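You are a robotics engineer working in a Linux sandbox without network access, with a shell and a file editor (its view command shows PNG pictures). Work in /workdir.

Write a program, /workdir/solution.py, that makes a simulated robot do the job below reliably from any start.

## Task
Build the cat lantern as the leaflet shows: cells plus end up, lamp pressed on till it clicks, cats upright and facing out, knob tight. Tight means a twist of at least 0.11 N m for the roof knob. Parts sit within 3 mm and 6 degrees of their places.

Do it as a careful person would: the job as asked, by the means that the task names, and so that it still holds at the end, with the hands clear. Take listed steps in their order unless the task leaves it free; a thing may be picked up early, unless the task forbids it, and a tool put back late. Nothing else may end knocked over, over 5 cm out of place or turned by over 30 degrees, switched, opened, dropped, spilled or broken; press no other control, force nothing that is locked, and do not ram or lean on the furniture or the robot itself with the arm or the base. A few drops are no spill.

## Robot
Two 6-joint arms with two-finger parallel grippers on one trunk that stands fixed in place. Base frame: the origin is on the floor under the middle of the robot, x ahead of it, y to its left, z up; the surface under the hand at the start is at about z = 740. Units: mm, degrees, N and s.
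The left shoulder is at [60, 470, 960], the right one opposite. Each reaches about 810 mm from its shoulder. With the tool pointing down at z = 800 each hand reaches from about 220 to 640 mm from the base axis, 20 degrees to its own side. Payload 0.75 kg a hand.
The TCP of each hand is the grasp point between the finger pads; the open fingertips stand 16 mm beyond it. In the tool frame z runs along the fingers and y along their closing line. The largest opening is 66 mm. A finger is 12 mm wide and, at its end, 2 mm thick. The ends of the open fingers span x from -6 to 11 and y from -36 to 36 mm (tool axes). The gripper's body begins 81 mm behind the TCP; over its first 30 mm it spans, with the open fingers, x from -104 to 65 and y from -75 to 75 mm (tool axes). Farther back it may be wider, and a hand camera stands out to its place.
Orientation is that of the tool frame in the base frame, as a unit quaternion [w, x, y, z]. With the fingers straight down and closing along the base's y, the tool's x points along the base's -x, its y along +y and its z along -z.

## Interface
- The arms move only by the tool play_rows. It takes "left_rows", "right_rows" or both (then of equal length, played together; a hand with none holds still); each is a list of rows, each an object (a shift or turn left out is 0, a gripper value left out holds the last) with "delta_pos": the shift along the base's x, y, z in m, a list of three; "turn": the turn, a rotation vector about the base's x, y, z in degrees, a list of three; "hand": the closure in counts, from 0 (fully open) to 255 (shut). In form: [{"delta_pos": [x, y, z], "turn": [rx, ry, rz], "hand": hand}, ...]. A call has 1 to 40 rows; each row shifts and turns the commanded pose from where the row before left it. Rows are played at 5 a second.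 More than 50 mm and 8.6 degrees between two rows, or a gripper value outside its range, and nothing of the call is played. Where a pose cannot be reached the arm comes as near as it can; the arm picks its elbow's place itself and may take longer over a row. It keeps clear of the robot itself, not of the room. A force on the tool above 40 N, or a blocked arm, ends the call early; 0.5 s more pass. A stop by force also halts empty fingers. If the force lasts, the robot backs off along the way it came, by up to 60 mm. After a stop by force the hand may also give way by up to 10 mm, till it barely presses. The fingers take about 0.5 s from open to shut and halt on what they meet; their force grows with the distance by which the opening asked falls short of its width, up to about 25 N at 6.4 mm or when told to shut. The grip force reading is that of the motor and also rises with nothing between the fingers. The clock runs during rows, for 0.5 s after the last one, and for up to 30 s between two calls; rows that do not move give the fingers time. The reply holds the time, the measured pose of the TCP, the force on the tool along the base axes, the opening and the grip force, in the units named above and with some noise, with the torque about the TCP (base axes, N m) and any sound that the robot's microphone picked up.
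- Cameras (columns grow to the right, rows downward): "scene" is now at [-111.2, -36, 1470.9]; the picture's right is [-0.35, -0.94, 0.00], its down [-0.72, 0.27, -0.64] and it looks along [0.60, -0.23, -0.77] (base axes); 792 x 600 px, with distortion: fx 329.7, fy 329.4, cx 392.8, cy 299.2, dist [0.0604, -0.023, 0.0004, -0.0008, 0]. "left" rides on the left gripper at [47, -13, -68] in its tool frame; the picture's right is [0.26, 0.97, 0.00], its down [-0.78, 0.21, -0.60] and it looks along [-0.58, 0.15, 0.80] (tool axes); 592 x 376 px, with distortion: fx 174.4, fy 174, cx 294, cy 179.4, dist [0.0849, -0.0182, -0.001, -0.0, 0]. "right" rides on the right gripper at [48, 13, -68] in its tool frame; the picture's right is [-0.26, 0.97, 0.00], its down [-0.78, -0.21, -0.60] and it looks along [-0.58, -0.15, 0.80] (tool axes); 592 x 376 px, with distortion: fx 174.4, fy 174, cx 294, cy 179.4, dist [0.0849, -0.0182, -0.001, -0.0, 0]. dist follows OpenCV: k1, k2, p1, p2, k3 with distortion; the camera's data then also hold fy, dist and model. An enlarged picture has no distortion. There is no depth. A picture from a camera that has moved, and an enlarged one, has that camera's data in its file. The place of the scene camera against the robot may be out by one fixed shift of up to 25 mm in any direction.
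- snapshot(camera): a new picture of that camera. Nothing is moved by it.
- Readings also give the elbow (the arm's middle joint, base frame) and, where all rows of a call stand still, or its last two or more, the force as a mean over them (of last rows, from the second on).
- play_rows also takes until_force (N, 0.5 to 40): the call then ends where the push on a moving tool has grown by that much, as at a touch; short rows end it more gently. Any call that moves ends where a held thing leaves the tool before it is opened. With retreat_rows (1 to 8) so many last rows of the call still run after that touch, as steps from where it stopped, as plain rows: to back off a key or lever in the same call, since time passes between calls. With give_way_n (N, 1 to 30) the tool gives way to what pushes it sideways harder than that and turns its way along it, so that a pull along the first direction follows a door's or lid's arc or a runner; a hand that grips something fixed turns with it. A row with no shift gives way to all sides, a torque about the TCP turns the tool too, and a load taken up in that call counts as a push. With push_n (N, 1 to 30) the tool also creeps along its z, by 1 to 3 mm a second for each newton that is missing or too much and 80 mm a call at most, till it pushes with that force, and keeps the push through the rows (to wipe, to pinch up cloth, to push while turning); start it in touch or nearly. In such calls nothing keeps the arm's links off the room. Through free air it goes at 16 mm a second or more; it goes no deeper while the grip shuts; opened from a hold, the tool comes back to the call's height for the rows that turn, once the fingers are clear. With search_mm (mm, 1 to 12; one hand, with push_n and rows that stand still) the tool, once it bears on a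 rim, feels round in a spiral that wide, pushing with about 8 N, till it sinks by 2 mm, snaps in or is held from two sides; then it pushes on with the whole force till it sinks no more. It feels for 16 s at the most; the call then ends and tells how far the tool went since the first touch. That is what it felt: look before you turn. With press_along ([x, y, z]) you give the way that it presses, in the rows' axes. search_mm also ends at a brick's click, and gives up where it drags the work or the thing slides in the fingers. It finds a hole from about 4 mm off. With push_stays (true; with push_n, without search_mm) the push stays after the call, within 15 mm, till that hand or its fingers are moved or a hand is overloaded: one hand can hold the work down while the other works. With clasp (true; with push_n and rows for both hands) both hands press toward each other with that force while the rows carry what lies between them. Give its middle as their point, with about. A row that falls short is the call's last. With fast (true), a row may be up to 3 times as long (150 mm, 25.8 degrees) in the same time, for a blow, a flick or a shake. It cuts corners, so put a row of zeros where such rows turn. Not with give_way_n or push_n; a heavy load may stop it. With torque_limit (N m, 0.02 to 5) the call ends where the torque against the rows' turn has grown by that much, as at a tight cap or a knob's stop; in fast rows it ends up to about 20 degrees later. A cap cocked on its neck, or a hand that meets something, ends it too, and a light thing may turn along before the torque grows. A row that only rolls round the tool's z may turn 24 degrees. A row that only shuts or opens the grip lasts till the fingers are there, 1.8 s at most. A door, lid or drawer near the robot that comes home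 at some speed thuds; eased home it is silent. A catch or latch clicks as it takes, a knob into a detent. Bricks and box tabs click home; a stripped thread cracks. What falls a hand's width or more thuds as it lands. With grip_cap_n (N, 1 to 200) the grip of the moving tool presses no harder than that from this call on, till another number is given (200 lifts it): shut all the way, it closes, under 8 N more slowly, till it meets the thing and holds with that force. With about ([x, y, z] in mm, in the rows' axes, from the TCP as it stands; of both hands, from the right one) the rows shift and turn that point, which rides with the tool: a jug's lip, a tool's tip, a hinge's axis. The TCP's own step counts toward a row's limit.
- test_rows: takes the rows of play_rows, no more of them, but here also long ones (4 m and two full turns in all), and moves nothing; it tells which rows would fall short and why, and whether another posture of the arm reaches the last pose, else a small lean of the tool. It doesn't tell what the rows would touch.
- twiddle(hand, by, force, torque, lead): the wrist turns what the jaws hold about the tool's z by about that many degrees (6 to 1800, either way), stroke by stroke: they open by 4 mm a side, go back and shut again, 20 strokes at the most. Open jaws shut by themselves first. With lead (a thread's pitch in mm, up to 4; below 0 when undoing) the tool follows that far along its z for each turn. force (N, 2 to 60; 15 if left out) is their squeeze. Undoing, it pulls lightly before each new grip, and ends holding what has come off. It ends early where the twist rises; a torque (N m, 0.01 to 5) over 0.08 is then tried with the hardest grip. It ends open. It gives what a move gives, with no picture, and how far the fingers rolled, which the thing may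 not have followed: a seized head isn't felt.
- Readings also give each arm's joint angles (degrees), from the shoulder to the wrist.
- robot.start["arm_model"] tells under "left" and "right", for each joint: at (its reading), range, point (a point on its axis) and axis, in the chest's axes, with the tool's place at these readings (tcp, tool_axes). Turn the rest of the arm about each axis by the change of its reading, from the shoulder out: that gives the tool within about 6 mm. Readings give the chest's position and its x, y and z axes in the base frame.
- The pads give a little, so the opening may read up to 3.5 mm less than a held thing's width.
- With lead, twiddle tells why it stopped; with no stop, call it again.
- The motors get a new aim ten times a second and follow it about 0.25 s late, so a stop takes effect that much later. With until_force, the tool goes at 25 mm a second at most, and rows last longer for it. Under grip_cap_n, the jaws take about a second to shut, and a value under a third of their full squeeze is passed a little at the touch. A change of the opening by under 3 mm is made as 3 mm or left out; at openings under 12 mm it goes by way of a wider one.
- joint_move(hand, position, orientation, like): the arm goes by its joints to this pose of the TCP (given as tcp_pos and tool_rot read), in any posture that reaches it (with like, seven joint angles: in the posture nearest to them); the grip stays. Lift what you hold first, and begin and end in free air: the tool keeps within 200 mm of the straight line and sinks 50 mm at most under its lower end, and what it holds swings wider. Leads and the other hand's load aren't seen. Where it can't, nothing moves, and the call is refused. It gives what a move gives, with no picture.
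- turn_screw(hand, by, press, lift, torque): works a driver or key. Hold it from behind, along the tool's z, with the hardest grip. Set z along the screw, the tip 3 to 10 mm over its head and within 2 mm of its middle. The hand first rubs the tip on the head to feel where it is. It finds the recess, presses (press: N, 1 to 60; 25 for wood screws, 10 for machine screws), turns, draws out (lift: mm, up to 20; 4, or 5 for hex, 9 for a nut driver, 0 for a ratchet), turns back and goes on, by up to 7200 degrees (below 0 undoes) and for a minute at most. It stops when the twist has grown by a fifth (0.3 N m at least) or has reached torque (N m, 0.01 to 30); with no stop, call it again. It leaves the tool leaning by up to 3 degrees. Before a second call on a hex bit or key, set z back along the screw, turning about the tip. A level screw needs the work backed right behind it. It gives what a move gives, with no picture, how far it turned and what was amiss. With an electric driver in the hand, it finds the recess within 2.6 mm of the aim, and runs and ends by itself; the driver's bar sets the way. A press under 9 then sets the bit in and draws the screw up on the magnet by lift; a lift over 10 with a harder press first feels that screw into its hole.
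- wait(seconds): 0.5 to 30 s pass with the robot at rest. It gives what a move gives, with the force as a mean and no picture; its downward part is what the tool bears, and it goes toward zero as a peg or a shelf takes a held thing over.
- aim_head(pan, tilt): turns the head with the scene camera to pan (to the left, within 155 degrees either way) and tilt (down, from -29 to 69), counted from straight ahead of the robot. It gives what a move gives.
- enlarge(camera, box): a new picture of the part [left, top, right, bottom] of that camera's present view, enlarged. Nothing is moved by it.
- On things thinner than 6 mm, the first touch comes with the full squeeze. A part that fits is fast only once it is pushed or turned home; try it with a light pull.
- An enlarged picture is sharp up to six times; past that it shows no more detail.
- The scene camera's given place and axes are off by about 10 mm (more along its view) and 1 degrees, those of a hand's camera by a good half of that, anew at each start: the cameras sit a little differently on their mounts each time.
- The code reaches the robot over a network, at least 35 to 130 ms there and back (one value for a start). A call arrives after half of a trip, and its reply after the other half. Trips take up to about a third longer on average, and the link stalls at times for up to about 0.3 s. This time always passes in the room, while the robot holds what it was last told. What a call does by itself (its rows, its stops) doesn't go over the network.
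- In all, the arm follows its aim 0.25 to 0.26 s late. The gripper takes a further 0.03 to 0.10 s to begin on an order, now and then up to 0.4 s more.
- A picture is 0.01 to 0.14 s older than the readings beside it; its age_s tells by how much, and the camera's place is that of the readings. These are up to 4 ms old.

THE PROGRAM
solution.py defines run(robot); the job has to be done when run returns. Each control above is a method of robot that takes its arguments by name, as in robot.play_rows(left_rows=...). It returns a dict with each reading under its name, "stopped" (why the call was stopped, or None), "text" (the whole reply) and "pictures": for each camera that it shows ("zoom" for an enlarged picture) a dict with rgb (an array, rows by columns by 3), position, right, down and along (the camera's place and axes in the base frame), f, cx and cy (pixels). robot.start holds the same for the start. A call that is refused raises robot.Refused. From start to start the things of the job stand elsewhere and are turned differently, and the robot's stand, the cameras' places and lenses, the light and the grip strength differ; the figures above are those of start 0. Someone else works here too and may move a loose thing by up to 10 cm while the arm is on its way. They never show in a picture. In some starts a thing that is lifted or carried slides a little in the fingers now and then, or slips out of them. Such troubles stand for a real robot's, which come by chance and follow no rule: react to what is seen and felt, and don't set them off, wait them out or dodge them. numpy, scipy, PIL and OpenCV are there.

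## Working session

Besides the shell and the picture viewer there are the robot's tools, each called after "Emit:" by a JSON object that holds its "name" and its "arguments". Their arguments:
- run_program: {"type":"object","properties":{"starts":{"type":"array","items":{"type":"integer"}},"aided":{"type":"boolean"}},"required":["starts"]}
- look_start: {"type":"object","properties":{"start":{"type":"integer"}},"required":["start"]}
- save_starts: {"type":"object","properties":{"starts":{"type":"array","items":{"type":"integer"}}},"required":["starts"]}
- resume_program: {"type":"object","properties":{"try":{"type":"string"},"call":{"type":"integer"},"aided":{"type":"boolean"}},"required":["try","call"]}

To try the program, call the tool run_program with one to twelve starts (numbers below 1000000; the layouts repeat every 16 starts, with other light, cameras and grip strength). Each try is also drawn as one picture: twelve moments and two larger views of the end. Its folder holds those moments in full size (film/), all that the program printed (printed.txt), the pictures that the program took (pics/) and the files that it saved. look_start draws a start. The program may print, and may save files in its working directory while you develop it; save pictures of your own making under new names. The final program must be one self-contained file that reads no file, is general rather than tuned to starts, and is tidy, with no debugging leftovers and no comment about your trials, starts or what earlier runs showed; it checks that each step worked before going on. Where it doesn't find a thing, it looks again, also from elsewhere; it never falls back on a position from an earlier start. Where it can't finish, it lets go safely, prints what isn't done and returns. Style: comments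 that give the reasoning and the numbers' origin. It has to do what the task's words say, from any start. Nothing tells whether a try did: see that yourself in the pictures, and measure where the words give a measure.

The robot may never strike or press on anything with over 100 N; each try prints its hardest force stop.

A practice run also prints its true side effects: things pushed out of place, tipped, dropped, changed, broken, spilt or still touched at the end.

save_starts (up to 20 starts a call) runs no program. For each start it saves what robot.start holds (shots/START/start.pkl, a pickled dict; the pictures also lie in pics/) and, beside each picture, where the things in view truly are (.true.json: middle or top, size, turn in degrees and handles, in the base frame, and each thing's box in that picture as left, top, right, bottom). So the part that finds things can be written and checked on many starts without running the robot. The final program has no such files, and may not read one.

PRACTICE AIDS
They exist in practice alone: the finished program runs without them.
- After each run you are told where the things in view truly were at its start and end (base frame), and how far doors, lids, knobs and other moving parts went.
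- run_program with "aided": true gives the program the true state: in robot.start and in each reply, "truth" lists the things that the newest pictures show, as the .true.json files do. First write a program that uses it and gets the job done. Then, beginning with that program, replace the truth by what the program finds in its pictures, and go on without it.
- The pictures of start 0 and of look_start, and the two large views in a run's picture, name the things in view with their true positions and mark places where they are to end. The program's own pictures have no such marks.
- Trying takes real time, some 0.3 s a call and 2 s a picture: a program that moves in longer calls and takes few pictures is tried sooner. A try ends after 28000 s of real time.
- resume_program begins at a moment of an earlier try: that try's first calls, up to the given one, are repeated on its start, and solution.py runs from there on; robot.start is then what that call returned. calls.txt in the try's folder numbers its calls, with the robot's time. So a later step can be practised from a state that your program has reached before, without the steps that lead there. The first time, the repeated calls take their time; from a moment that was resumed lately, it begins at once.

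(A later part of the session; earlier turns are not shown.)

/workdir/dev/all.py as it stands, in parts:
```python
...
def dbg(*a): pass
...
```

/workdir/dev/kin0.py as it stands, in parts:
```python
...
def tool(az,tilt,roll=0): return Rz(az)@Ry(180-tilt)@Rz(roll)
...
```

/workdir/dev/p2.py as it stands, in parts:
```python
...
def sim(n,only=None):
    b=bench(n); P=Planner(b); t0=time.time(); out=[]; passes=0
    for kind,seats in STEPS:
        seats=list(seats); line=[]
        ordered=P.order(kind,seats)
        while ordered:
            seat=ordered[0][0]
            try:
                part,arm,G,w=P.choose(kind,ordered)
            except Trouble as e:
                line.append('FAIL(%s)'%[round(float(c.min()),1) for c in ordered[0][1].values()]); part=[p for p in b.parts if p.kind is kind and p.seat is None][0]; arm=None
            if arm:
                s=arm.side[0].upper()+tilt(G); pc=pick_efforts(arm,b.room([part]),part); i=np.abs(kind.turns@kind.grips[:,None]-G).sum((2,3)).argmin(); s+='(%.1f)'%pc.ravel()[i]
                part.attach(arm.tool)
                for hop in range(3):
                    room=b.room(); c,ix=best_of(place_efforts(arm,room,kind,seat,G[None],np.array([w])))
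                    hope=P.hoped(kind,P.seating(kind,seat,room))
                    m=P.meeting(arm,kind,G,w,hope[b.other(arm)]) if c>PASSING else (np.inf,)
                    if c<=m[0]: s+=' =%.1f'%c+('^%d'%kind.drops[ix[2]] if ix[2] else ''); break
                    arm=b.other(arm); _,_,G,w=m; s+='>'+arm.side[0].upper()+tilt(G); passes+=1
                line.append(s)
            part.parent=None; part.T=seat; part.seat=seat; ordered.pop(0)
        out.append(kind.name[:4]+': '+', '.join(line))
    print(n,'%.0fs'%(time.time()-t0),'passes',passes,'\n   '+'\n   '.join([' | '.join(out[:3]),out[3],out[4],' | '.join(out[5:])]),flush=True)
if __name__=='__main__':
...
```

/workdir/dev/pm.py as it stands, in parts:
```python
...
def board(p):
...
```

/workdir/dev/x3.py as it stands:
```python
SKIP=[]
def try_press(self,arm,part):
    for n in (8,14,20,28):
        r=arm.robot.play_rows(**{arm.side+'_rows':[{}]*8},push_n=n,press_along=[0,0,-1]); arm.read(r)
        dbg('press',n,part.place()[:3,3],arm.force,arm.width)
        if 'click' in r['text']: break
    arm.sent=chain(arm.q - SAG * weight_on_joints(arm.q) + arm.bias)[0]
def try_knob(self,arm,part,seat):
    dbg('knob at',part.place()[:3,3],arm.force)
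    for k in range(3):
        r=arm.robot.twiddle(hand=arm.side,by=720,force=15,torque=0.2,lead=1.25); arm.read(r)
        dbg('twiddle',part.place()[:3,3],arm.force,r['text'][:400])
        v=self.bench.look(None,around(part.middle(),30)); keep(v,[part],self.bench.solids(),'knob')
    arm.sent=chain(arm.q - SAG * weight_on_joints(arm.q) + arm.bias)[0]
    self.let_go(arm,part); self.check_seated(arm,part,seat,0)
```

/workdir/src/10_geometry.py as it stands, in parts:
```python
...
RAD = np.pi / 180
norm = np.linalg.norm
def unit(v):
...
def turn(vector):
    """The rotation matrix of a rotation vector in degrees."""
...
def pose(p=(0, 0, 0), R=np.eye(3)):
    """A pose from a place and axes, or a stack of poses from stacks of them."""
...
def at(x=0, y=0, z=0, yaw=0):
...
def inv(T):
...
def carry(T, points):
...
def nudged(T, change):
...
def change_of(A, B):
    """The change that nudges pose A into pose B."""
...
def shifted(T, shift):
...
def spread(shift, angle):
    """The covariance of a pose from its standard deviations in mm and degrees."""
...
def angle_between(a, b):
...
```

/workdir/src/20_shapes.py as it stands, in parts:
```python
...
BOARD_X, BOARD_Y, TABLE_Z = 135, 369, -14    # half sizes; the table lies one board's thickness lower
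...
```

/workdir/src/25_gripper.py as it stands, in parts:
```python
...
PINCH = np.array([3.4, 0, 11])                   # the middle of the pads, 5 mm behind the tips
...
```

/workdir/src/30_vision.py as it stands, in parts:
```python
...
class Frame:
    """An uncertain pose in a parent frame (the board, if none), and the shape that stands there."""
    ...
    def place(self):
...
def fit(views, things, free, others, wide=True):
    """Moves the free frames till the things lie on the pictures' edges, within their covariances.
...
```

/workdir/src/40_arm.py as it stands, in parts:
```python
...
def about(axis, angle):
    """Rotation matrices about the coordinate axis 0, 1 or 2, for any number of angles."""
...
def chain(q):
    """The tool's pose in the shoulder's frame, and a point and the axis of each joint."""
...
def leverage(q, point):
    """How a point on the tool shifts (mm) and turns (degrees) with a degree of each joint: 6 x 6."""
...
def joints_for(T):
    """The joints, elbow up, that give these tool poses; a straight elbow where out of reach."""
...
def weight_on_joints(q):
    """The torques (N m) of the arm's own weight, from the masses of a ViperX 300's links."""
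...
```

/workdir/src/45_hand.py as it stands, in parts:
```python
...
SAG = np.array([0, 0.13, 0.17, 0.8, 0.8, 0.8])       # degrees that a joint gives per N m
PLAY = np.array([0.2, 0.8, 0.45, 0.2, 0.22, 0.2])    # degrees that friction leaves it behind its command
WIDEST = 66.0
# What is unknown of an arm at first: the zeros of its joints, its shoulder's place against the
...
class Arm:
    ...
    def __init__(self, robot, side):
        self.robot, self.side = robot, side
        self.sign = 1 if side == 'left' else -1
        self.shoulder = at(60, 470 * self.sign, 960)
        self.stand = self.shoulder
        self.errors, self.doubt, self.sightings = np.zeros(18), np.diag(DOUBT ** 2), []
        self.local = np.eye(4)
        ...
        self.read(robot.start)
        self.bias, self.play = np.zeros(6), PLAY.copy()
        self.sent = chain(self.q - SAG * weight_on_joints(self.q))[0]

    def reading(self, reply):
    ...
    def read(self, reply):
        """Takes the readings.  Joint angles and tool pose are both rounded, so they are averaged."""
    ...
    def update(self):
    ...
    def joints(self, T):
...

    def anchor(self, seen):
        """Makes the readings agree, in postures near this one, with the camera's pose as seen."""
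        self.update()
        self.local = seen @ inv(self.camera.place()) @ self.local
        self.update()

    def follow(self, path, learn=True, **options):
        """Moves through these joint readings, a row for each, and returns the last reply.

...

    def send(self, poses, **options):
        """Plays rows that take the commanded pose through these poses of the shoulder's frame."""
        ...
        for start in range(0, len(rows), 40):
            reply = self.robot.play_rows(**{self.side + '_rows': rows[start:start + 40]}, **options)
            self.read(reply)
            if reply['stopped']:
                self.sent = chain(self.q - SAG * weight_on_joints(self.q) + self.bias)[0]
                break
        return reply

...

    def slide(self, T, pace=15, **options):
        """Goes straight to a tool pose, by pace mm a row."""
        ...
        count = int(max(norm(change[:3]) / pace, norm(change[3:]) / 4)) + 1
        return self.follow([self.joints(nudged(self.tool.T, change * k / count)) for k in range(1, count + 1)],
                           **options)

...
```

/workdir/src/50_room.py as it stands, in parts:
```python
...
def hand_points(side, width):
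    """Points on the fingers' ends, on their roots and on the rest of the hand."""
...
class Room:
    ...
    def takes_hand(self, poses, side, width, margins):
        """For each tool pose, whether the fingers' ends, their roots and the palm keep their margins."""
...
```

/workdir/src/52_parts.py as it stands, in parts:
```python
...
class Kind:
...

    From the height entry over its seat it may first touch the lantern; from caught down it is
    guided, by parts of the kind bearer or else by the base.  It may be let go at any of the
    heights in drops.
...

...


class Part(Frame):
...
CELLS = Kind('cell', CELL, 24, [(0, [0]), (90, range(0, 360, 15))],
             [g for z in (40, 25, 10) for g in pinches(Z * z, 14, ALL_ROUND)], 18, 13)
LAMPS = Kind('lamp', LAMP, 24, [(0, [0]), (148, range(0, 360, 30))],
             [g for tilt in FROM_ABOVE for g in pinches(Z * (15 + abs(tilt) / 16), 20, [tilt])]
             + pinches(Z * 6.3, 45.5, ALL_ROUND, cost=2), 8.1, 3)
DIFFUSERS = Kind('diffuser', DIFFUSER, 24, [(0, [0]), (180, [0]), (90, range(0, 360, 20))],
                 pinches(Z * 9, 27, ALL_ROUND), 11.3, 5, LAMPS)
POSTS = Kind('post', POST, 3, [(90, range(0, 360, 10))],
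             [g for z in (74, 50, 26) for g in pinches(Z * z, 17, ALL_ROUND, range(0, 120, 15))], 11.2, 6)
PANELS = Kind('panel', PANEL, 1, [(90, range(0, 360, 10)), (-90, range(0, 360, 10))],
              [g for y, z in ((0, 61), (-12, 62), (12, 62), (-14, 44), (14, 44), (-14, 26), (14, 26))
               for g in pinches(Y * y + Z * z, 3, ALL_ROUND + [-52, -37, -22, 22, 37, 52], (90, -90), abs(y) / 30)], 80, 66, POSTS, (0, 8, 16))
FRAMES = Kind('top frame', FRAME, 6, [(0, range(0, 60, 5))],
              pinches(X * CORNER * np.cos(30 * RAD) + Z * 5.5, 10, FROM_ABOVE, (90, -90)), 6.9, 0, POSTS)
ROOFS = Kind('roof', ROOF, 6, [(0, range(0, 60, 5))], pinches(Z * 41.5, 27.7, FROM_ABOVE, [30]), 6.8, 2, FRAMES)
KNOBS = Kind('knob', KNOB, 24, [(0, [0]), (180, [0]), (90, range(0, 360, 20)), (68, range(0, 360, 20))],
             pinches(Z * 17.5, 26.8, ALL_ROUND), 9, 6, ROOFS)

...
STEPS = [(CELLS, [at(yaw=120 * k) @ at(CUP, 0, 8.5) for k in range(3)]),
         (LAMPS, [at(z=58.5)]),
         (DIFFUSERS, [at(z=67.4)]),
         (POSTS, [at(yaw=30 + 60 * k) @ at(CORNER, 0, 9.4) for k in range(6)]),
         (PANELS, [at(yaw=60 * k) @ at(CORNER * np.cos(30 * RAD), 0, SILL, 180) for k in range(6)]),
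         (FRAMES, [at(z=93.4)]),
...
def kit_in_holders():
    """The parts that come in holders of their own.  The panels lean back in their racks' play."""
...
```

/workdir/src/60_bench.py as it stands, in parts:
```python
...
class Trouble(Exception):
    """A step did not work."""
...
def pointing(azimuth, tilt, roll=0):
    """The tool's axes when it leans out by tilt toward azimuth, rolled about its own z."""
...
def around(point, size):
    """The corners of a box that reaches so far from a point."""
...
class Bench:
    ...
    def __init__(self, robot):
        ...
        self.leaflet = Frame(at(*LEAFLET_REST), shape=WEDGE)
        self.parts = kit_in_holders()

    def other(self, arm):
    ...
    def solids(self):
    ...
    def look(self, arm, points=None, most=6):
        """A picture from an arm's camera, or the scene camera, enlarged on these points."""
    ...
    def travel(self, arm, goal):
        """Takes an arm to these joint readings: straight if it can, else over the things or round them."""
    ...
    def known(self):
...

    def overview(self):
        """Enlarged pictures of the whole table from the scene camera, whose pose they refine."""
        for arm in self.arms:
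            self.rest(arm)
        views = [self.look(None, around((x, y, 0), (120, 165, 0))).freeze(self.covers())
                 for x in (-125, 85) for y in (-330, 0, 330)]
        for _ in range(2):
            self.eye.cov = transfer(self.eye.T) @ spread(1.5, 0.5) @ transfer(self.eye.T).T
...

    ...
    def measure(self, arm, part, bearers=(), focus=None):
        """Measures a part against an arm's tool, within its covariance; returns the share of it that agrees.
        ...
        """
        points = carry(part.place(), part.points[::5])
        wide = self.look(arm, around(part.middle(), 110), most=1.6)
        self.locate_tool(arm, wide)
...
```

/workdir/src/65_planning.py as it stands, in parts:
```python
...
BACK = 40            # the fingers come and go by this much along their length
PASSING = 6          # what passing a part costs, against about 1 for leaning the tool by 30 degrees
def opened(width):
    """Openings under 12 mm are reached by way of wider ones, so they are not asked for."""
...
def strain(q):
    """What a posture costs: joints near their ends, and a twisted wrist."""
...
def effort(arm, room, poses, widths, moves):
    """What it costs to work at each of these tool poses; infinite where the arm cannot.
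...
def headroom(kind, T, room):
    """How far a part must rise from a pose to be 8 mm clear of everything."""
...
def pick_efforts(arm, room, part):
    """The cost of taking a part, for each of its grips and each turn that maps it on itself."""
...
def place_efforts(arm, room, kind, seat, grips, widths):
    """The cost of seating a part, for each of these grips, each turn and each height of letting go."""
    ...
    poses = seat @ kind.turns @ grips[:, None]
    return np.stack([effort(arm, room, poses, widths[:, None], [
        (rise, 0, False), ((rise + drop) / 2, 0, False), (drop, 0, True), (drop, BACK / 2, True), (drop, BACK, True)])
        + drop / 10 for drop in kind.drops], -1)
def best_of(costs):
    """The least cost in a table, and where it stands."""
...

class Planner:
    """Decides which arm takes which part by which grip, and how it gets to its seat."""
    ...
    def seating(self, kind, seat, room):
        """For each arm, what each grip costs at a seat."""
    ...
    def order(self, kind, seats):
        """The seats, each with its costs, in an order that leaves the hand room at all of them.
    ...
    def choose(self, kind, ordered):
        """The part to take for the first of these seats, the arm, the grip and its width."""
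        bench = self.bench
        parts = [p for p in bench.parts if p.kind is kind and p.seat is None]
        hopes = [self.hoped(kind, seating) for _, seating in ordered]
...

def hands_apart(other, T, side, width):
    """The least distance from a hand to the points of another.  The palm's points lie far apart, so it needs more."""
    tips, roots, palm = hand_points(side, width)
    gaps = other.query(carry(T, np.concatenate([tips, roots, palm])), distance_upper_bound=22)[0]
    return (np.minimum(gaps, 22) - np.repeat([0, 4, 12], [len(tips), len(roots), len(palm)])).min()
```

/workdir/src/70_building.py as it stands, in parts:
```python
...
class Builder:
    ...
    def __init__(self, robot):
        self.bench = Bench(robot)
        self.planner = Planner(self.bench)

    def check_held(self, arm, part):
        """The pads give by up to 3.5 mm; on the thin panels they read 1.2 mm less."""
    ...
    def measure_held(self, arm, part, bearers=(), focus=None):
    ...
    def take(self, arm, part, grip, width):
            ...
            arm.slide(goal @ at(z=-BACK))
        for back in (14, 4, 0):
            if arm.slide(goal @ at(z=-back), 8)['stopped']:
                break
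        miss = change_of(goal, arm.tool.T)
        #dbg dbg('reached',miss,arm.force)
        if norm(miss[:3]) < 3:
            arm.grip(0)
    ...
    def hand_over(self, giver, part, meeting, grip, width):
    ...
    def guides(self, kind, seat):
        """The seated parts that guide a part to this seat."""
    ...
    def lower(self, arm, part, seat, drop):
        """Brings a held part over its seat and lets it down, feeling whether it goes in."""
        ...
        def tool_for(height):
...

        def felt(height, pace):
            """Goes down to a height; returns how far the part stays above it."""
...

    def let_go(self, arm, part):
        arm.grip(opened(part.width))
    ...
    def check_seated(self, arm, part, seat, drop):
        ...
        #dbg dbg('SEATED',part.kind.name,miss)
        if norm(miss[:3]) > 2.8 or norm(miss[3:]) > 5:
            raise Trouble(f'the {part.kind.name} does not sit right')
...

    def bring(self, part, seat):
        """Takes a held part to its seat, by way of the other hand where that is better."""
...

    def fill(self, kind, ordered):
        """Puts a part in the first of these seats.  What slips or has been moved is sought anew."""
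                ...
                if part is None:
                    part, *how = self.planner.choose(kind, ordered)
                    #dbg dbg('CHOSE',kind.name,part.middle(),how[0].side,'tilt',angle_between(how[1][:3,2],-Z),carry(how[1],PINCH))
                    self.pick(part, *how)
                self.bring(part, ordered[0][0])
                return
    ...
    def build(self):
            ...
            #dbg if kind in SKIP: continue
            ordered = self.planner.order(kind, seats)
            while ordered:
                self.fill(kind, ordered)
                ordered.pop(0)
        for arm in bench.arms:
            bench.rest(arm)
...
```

```bash
cd /workdir
python - <<'EOF'
def sub(f,a,b,n=1):
    s=open(f).read(); assert a in s,(f,a); open(f,'w').write(s.replace(a,b) if n==0 else s.replace(a,b,n))
f='src/45_hand.py'
sub(f,'''PLAY = np.array([0.2, 0.8, 0.45, 0.2, 0.22, 0.2])    # degrees that friction leaves it behind its command
''','''PLAY = np.array([0.12, 0.14, 0.1, 0.18, 0.2, 0.17])  # degrees that friction leaves it behind its command,
DRAG = np.array([0, 0.09, 0.08, 0.1, 0.1, 0.1])      # and how many more per N m
WOBBLE = spread(0.6, 0.18)                           # how far any move strays from its aim, by chance
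''')
sub(f,'''        self.bias, self.play = np.zeros(6), PLAY.copy()
        self.sent = chain(self.q - SAG * weight_on_joints(self.q))[0]
''','''        # For each joint an offset and factors on its sag and its play; then how far off self.sent may be.
        self.habits = np.repeat([0.0, 1, 1], 6)
        self.habit_doubt = np.diag(np.repeat([0.04, 0.15, 0.2, 0], 6) ** 2)
        self.lose_track()
''')
s=open(f).read(); i=s.index('    def follow(self'); j=s.index('    def send(self')
s=s[:i]+'''    def lag(self, q, way, push=0 * Z):
        """The matrix that gives, from the habits, how far each joint stays behind its command.

        way is the sign of each joint's motion, and push the force (N) that the tool is to exert.
        """
        load = weight_on_joints(q) + leverage(q, chain(q)[0][:3, 3])[:3].T @ push / -(1000 * RAD)
        return np.hstack([np.eye(6), np.diag(-SAG * load), np.diag(way * (PLAY + DRAG * np.abs(load)))])

    def lose_track(self):
        """Guesses the commanded pose anew, after the robot has changed it by itself."""
        self.sent = chain(self.q + self.lag(self.q, 0) @ self.habits)[0]
        self.habit_doubt[18:], self.habit_doubt[:, 18:] = 0, 0
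        self.habit_doubt[18:, 18:] = spread(8, 0.5)

    def learn(self, command, way):
        """A Kalman filter's step: the joints that were sliding at a move's end show their lag."""
        sliding = np.abs(way) > 0.9
        J = leverage(self.q, chain(self.q)[0][:3, 3])
        back = np.linalg.solve(J.T @ J + 0.01 * np.eye(6), J.T)
        H = np.hstack([self.lag(self.q, way), back])[sliding]
        miss = (command - self.q)[sliding] - H[:, :18] @ self.habits
        noise = (back @ WOBBLE @ back.T + 0.07 ** 2 * np.eye(6))[np.ix_(sliding, sliding)]
        self.habit_doubt[:6, :6] += 0.01 ** 2 * np.eye(6)
        surprise = miss @ np.linalg.solve(H @ self.habit_doubt @ H.T + noise, miss)
        #dbg if surprise>15: dbg('   surprise',self.side,surprise,miss,sliding*1)
        if surprise > 40:
            self.habit_doubt[18:, 18:] += spread(3, 0.3)
        gain = self.habit_doubt @ H.T @ np.linalg.inv(H @ self.habit_doubt @ H.T + noise)
        step = gain @ miss
        self.habits += step[:18]
        self.sent = pose(self.sent[:3, 3] - step[18:21], turn(-step[21:]) @ self.sent[:3, :3])
        self.habit_doubt -= gain @ H @ self.habit_doubt

    def follow(self, path, free=True):
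        """Moves through these joint readings, a row for each, and returns the last reply.

        Each joint is commanded ahead by its lag.  The last row takes the play back: a joint
        left straining against its friction would creep on.  Only free moves are learned from.
        """
        path = np.array([self.q, *path])
        last, commands = len(path) - 1, []
        for k in range(1, last + 1):
            way = np.clip((path[min(k + 1, last)] - path[max(k - 2, 0)]) / 0.05, -1, 1)
            commands.append(path[k] + self.lag(path[k], way) @ self.habits)
        rest = path[-1] + self.lag(path[-1], 0) @ self.habits
        reply = self.send([chain(q)[0] for q in commands + commands[-1:] * 2 + [rest]])
        if free and not reply['stopped']:
            self.learn(commands[-1], way * ((self.q - path[max(last - 3, 0)]) * way > 0.05))
        return reply

    def press(self, force):
        """Presses straight down on what the tool touches.

        A command that merely lay deeper would shove sideways too, as the joints are not equally
        stiff; so each joint is given the lag that its share of the force takes.
        """
        way = np.sign(-leverage(self.q, chain(self.q)[0][:3, 3])[2]) * [0, 1, 1, 0, 0, 0]
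        command = self.q + self.lag(self.q, way, -Z * force) @ self.habits
        steps = np.linspace(joints_for(self.sent), command, 4)[1:]
        return self.send([chain(q)[0] for q in [*steps, command, command, command]])

'''+s[j:]
s=s.replace('''    def send(self, poses, **options):''','''    def send(self, poses):''').replace("rows[start:start + 40]}, **options)","rows[start:start + 40]})")
s=s.replace('''                self.sent = chain(self.q - SAG * weight_on_joints(self.q) + self.bias)[0]
''','''                self.lose_track()
''')
s=s.replace('''    def slide(self, T, pace=15, **options):''','''    def slide(self, T, pace=15, free=True):''').replace('''        return self.follow([self.joints(nudged(self.tool.T, change * k / count)) for k in range(1, count + 1)],
                           **options)''','''        shares = [*np.arange(1, count) / count, *[1 - 0.25 / count] * int(norm(change[:3]) > 6), 1]
        return self.follow([self.joints(nudged(self.tool.T, change * share)) for share in shares], free)''')
s=s.replace('''        self.local = seen @ inv(self.camera.place()) @ self.local
''','''        self.local = nudged(np.eye(4), change_of(np.eye(4), seen @ inv(self.camera.place()) @ self.local))
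''')
s=s.replace('''    def anchor(self, seen):''','''    def shift(self, motion):
        """Carries all that is known of the arm's place along with a motion against the board."""
        self.stand, self.local = motion @ self.stand, np.eye(4)
        self.sightings = [(q, motion @ seen, weight) for q, seen, weight in self.sightings]
        self.update()

    def anchor(self, seen):''')
open(f,'w').write(s)

f='src/60_bench.py'
sub(f,'''    def overview(self):''','''    def follow_board(self):
        """The board slides under a sideways push of some newtons; then all else moves against it."""
        view = self.look(None, around(0 * Z, (BOARD_X, BOARD_Y, 0)))
        room = Frame(np.eye(4))
        view.camera = Frame(self.eye.T, parent=room)
        for shift in (1.5, 12):
            room.T, room.cov = np.eye(4), spread((shift, shift, 0.02), (0.002, 0.002, shift / 6))
            agree = fit([view], [self.board, self.base], [room], self.solids())[0]
            if agree > 0.5:
                break
        moved = norm(change_of(np.eye(4), room.T) * [1, 1, 0, 0, 0, BOARD_Y * RAD])
        #dbg if moved>.3 or agree<.6: dbg('  board',agree,change_of(np.eye(4), room.T))
        if agree > 0.5 and moved > 0.7:
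            for arm in self.arms:
                arm.shift(room.T)
            beside = [p for p in self.parts if p.parent is None and (np.abs(p.middle()[:2]) > [BOARD_X, BOARD_Y]).any()]
            for thing in [self.eye, self.deck, self.leaflet, *beside]:
                thing.T = room.T @ thing.T

    def overview(self):''')
sub(f,'''            self.rest(arm)
        views = [self.look(None''','''            self.rest(arm)
        if self.arms[0].sightings:
            self.follow_board()
        views = [self.look(None''')
sub(f,'''        points = carry(part.place(), part.points[::5])
        wide''','''        self.follow_board()
        points = carry(part.place(), part.points[::5])
        wide''')
sub(f,'''        if self.arms[0].sightings:
            self.follow_board()
''','''        self.follow_board()
''')
sub(f,'''        self.follow_board()
        views = [self.look(None''','''        if self.surveyed:
            self.follow_board()
        self.surveyed = True
        views = [self.look(None''')
sub(f,'''        self.parts = kit_in_holders()
''','''        self.parts, self.surveyed = kit_in_holders(), False
''')

# ---- planner
f='src/65_planning.py'
s=open(f).read(); i=s.index('class Planner:')
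s=s[:i]+'''def hands_apart(other, T, side, width):
    """The least distance from a hand to the points of another.  The palm's points lie far apart, so it needs more."""
    tips, roots, palm = hand_points(side, width)
    gaps = other.query(carry(T, np.concatenate([tips, roots, palm])), distance_upper_bound=22)[0]
    return (np.minimum(gaps, 22) - np.repeat([0, 4, 12], [len(tips), len(roots), len(palm)])).min()


class Ways:
    """What it costs to bring a part to one seat from any grip, with up to two passes."""

    def __init__(self, bench, kind, seat, room):
        self.bench, self.kind, self.seat, self.known = bench, kind, seat, {}
        direct = {arm: place_efforts(arm, room, kind, seat, kind.grips, kind.widths).min((1, 2)) + kind.costs
                  for arm in bench.arms}
        # A first guess at the passes: two hands need about a right angle between them.
        axes = (kind.turns @ kind.grips[:, None])[..., :3, 2]
        apart = np.einsum('ik,jtk->ijt', axes[:, 0], axes).min(2)
        passing = np.where(apart < 0.6, PASSING + 1.5 * (1 + apart) ** 2, np.inf)
        self.hoped = [direct]
        for _ in range(2):
            self.hoped.append({arm: np.minimum(direct[arm], (passing + self.hoped[-1][bench.other(arm)]).min(1))
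                               for arm in direct})

    def cost(self, arm, g, passes=2):
        """The cost from holding a part by its grip number g."""
        if (arm, g, passes) not in self.known:
            cost = self.hoped[0][arm][g]
            if self.hoped[passes][arm][g] < cost:
                cost = min(cost, self.meeting(arm, self.kind.grips[g], self.kind.widths[g], passes - 1)[0])
            self.known[arm, g, passes] = cost
        return self.known[arm, g, passes]

    def meeting(self, giver, grip, width, more=1):
        """The best pass, with so many more to follow at most: cost, giver's tool pose, taker's grip and width."""
        bench, kind, taker = self.bench, self.kind, self.bench.other(giver)
        turns = kind.turns[::1 + kind.folds // 24]
        grips = (turns @ kind.grips[:, None]).reshape(-1, 4, 4)
        hoped = np.repeat(self.hoped[more][taker], len(turns))
        near = np.flatnonzero(np.isfinite(hoped) & (grips[:, :3, 2] @ grip[:3, 2] < 0.6))
        grips, hoped, numbers = grips[near], hoped[near], near // len(turns)
        # The hands meet midway between the shoulders, each from its own side, at any spin about that line.
        across = unit(grips[:, :3, 2] - grip[:3, 2]) * giver.sign
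        side = unit(np.cross(across, grips[:, :3, 2] + grip[:3, 2] + 0.01 * grip[:3, 0]))
        middle = (grips[:, :3] @ [*PINCH, 1] + carry(grip, PINCH)) / 2
        spins = pose([-70, bench.deck.T[1, 3], 200], about(1, np.arange(0, 360, 20)))
        places = spins @ inv(pose(middle, np.stack([side, across, np.cross(side, across)], -1)))[:, None]
        tools = {giver: places @ grip, taker: places @ grips[:, None]}
        postures = sum(strain(arm.joints(T)) + strain(arm.joints(T @ at(z=-BACK))) / 2 + np.maximum(T[..., 2, 2], 0) * 4
                       for arm, T in tools.items())
        costs = PASSING + postures.min(1, initial=np.inf) / 2
        hand = [cKDTree(carry(grip, np.concatenate(hand_points(giver.side, w)))) for w in (width, opened(width))]
        room, best = bench.room(), (np.inf,)
        for k in np.argsort(costs + hoped):
            if costs[k] + hoped[k] >= best[0]:
                break
            # First the taker's open hand comes, then the giver's opens and goes.
            gap, held, spin = 9, kind.widths[numbers[k]], postures[k].argmin()
            for given, G, w in ((0, grips[k], held), (0, grips[k], opened(held)), (1, grips[k], held),
                                (0, grips[k] @ at(z=-15), opened(held)), (1, shifted(grips[k], 15 * grip[:3, 2]), held)):
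                gap = min(gap, hands_apart(hand[given], G, taker.side, w)) if gap > 2 else gap
            cost = costs[k] + (9 - gap) ** 2 / 8
            if gap > 2 and cost + hoped[k] < best[0] and all(
                    room.takes_hand(T[k, spin, None], arm.side, WIDEST, (20, 20, 20))[0] for arm, T in tools.items()):
                cost += self.cost(taker, numbers[k], more)
                if cost < best[0]:
                    best = (cost, tools[giver][k, spin], grips[k], held)
        return best


def in_order(bench, kind, seats):
    """The ways to some seats, in an order that leaves the hand room at all of them.

    It is found backward: the last seat is the one that is easiest with all the others filled.
    """
    seats, ordered = list(seats), []
    spare = [p for p in bench.parts if p.kind is kind and p.seat is None]
    while seats:
        ways = [Ways(bench, kind, seat, bench.room(spare * (not ordered), [
            Part(kind, other) for other in seats if other is not seat])) for seat in seats]
        last = np.argmin([min(costs.min() for costs in w.hoped[0].values()) for w in ways])
        ordered.insert(0, ways[last])
        del seats[last]
    return ordered


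def choose(bench, ordered):
    """The part to take for the first of these seats, the arm, the grip and its width."""
    ways, kind = ordered[0], ordered[0].kind
    parts = [p for p in bench.parts if p.kind is kind and p.seat is None]
    # A part that is hemmed in now may be free later, so the later seats count on room all round.
    room = bench.room(parts)
    later = np.array([[min(*((costs[arm].min(1) + w.hoped[2][arm]).min() for arm in costs), 50) for w in ordered]
                      for costs in ({arm: pick_efforts(arm, room, p) for arm in bench.arms} for p in parts)])[:, 1:]
    options = []
    for k, part in enumerate(parts):
        rest, room = np.delete(later, k, 0), bench.room([part])
        rest = rest[linear_sum_assignment(rest)].sum()
        for arm in bench.arms:
            options += [(rest + costs.min(), part, arm, g, costs.argmin())
                        for g, costs in enumerate(pick_efforts(arm, room, part))]
    best = (np.inf,)
    for cost, part, arm, g, t in sorted(options, key=lambda o: o[0] + ways.hoped[2][o[2]][o[3]]):
        if cost + ways.hoped[2][arm][g] >= best[0] or len(ways.known) > 60 and np.isfinite(best[0]):
            break
        if cost + ways.cost(arm, g) < best[0]:
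            best = (cost + ways.cost(arm, g), part, arm, kind.turns[t] @ kind.grips[g], kind.widths[g])
    if len(best) == 1:
        raise Trouble(f'no hand can bring a {kind.name} to its place')
    return best[1:]
'''
open(f,'w').write(s)

f='src/52_parts.py'
sub(f,'''    From the height entry over its seat it may first touch the lantern; from caught down it is
    guided,''','''    From the height entry over its seat it may first touch the lantern; below caught it is surely
    guided,''')
sub(f,'cost=2), 8.1, 3)','cost=2), 8.1, 5)'); sub(f,'11.3, 5, LAMPS','11.3, 6, LAMPS'); sub(f,'11.2, 6)','11.2, 7)'); sub(f,'80, 66, POSTS','80, 68, POSTS'); sub(f,'6.9, 0, POSTS','6.9, 3, POSTS'); sub(f,'6.8, 2, FRAMES','6.8, 3.5, FRAMES'); sub(f,'9, 6, ROOFS','9, 7.5, ROOFS')
sub(f,'for z in (40, 25, 10)','for z in (41, 25, 10)')

f='src/70_building.py'
sub(f,'''        self.planner = Planner(self.bench)
''','')
sub(f,'''        for back in (14, 4, 0):
            if arm.slide(goal @ at(z=-back), 8)['stopped']:
                break
        miss = change_of(goal, arm.tool.T)
        #dbg dbg('reached',miss,arm.force)
''','''        for back in (14, 0, 0, 0):
            stopped = arm.slide(goal @ at(z=-back), 8, free=back > 0)['stopped']
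            miss = change_of(goal, arm.tool.T)
            #dbg dbg('  reached',back,miss,arm.force)
            if stopped or norm(miss[:3]) < 1.4:
                break
''')
s=open(f).read(); i=s.index('        def felt(height'); j=s.index('    def let_go(')
s=s[:i]+'''        def sink(height, pace):
            """Goes down toward a height; returns the height that the part has reached."""
            goal = tool_for(height)
            arm.slide(goal, pace, free=False)
            self.check_held(arm, part)
            #dbg dbg('  down',height,part.place()[:3,3]-(goal@part.T)[:3,3],arm.force)
            return (part.place() - seat)[2, 3]

        bearers = self.guides(kind, seat)
        lowest = part.points[part.points[:, 2] < 8]
        bench.travel(arm, arm.joints(tool_for(max(headroom(kind, seat, bench.room()), kind.entry + 8) + 6)))
        self.measure_held(arm, part, bearers)
        for _ in range(6):
            arm.slide(tool_for(kind.entry + 5), 6, free=part.place()[2, 3] > seat[2, 3] + kind.entry + 8)
            self.measure_held(arm, part, self.guides(kind, seat), np.r_[
                carry(part.place(), lowest), around(carry(seat, Z * kind.entry), 16)])
            #dbg dbg('  hover',part.place()[:3,3]-(tool_for(kind.entry+5)@part.T)[:3,3],arm.force)
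            if sink(kind.caught - 4.5, 2) < kind.caught:
                break
            #dbg dbg('BLOCKED',kind.name)
        else:
            raise Trouble(f'the {kind.name} does not go into its seat')
        for height in np.linspace(kind.caught, drop - 1, int((kind.caught - drop) / 18) + 2)[1:]:
            if kind.caught - 4.5 > height and sink(height, 4) > height + 6:
                break

'''+s[j:]
i=s.index('    def bring(self'); j=s.index('    def fill(')
s=s[:i]+'''    def bring(self, part, ways):
        """Takes a held part to its seat, by way of the other hand where that is better."""
        bench, kind = self.bench, part.kind
        for more in (1, 0, 0, 0):
            arm = next(a for a in bench.arms if a.tool is part.parent)
            grip = inv(part.T)
            cost, (_, k, d) = best_of(place_efforts(arm, bench.room(), kind, ways.seat, grip[None], part.width))
            passing = ways.meeting(arm, grip, part.width, more) if cost > PASSING else (np.inf,)
            #dbg dbg('bring',arm.side,cost,kind.drops[d],passing[0])
            if passing[0] < cost:
                self.hand_over(arm, part, *passing[1:])
            elif np.isfinite(cost):
                seat = ways.seat @ kind.turns[k]
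                self.lower(arm, part, seat, kind.drops[d])
                #dbg if kind is KNOBS: return try_knob(self,arm,part,seat)
                self.let_go(arm, part)
                self.check_seated(arm, part, seat, kind.drops[d])
                return
            else:
                break
        raise Trouble(f'no hand can bring the {kind.name} to its place')

    def come_upon(self, part, point, width):
        """Brings the better placed hand, upright and open, with its TCP BACK mm over a point of a seated part."""
        bench = self.bench
        poses = pose(carry(part.seat, point), np.array([
            pointing(azimuth, tilt, roll - azimuth) for tilt in (0, 2, 4, 7, 11)
            for azimuth in range(0, 360, 30 if tilt else 360) for roll in range(0, 360, 15)]))
        room = bench.room([part])
        costs = np.array([effort(arm, room, poses, width, [(0, 0, True), (0, BACK, True)]) for arm in bench.arms])
        cost, (a, k) = best_of(costs + angle_between(poses[:, :3, 2], -Z) / 2)
        if np.isinf(cost):
            raise Trouble(f'no hand reaches the {part.kind.name} from above')
        arm = bench.arms[a]
        #dbg dbg('UPON',arm.side,cost,angle_between(poses[k,:3,2],-Z))
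        bench.rest(bench.other(arm))
        arm.grip(opened(width))
        bench.travel(arm, arm.joints(poses[k] @ at(z=-BACK)))
        part.cov = spread((0.7, 0.7, 1.5), 1)
        bench.measure(arm, part)
        return arm, shifted(poses[k], (part.T - part.seat)[:3, 3])

    def snap_lamp(self):
        """Presses on the lamp's disc, with a fingertip on each side of its boss, till it clicks."""
        lamp = next(p for p in self.bench.parts if p.kind is LAMPS)
        arm, touch = self.come_upon(lamp, Z * (8.9 + 16), 16)
        arm.slide(touch @ at(z=-14), 8)
        arm.slide(touch @ at(z=2), 4, free=False)
        for force in range(12, 60, 4):
            reply = arm.press(force)
            #dbg dbg('  press',force,change_of(touch,arm.tool.T)[:3],arm.force,reply.get(arm.side+'_mean force'))
            if 'heard' in reply['text'] or reply['stopped']:
                break
        arm.press(2)
        arm.slide(arm.tool.T @ at(z=-BACK), 8, free=False)
        self.check_seated(arm, lamp, lamp.seat, 0)

'''+s[j:]
s=s.replace("def fill(self, kind, ordered):","def fill(self, ordered):").replace('''        bench = self.bench
        for tries_left''','''        bench, kind = self.bench, ordered[0].kind
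        for tries_left''').replace("self.planner.choose(kind, ordered)","choose(bench, ordered)").replace("self.bring(part, ordered[0][0])","self.bring(part, ordered[0])")
s=s.replace("self.planner.order(kind, seats)","in_order(bench, kind, seats)").replace('''                self.fill(kind, ordered)
                ordered.pop(0)
''','''                self.fill(ordered)
                ordered.pop(0)
            if kind is LAMPS:
                self.snap_lamp()
''')
s=s.replace("if norm(miss[:3]) > 2.8 or","if norm(miss[:2]) > 2.5 or abs(miss[2]) > 2.5 + 1.5 * (part.kind is LAMPS) or")
open(f,'w').write(s)
sub('src/65_planning.py','widths[:, None], [\n        (rise','np.reshape(widths, (-1, 1)), [\n        (rise')
s=open('dev/x3.py').read(); s=s[:s.index('def try_press')]+s[s.index('def try_knob'):]
s=s.replace("arm.sent=chain(arm.q - SAG * weight_on_joints(arm.q) + arm.bias)[0]","arm.lose_track()")
open('dev/x3.py','w').write(s)
s=open('dev/p2.py').read()
s=s.replace("P=Planner(b); ","").replace("P.order(kind,seats)","in_order(b,kind,seats)").replace("seat=ordered[0][0]","seat=ordered[0].seat").replace("P.choose(kind,ordered)","choose(b,ordered)").replace("ordered[0][1].values()","ordered[0].hoped[0].values()")
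s=s.replace("                    hope=P.hoped(kind,P.seating(kind,seat,room))\n","").replace("P.meeting(arm,kind,G,w,hope[b.other(arm)])","ordered[0].meeting(arm,G,w,int(hop==0))")
s=s.replace("_,_,G,w=m; s+='>'","_,_,G,w=m; s+='[%.1f]>'%m[0]").replace("for kind,seats in STEPS:","for kind,seats in STEPS[:int(os.environ.get('N',8))]:").replace("out[3],out[4],' | '.join(out[5:])]","*out[3:5],' | '.join(out[5:])]")
open('dev/p2.py','w').write(s)
EOF
python build.py dev dev/x3.py; cd dev; export OMP_NUM_THREADS=1 N=3; (timeout 500 python p2.py 0 4 6 8 > pa.txt 2>&1 &  timeout 500 python p2.py 11 13 1 9 3 > pb.txt 2>&1; wait); cat pa.txt pb.txt | grep -v '^ *$'
```

```text
2008 lines
0 4s passes 0 
   cell: L15@41(0.3) =0.3, L-30@41(1.0) =2.3, FAIL([0.0, inf]) | lamp: L30@17(0.5) =1.0 | diff: R0@9(0.0) =0.0
4 4s passes 0 
   cell: L30@41(1.4) =1.5, R30@41(1.0) =2.1, FAIL([0.1, inf]) | lamp: R15@16(0.9) =0.3 | diff: L30@9(2.3) =3.8
6 6s passes 1 
   cell: L45@41(2.8) =3.2, R30@41(1.6) =2.1, L-45@10(12.8)[9.8]>R30@41 =1.1 | lamp: R15@16(0.5) =0.3 | diff: R0@9(0.0) =0.0
8 7s passes 2 
   cell: L30@41(1.5) =1.0, L-90@25(0.9)[9.0]>R7@41 =0.2, L-90@25(1.8)[8.9]>R15@41 =0.3 | lamp: R30@17(1.1) =1.0 | diff: R0@9(0.0) =0.0
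11 9s passes 3 
   cell: L7@41(0.2)[15.4]>R90@10[8.9]>L45@41 =2.6, L90@10(2.6)[6.6]>R0@41 =0.1, FAIL([0.1, inf]) | lamp: R-15@16(0.6) =0.3 | diff: R0@9(0.0) =0.0
13 4s passes 0 
   cell: L-30@41(1.1) =2.9, R15@41(0.3) =0.5, FAIL([0.1, inf]) | lamp: R0@15(0.1) =0.0 | diff: R0@9(0.0) =0.0
1 4s passes 2 
   cell: L45@41(2.8) =3.2, L90@10(1.1)[6.5]>R0@41 =0.1, R-30@41(3.3) =1.5 | lamp: R15@16(0.5) =0.3 | diff: L180@9(0.0)[6.8]>R0@9 =0.0
9 4s passes 1 
   cell: R7@41(0.1) =0.3, R-15@41(1.9) =0.3, L90@10(2.6)[6.5]>R0@41 =0.1 | lamp: L45@6(3.1) =3.2 | diff: R7@9(0.3) =0.1
3 4s passes 1 
   cell: L15@41(0.3) =0.3, L-15@41(0.3) =2.0, L90@10(1.2)[6.5]>R0@41 =0.0 | lamp: R-15@16(0.5) =0.6 | diff: R-45@9(2.7) =3.4
```

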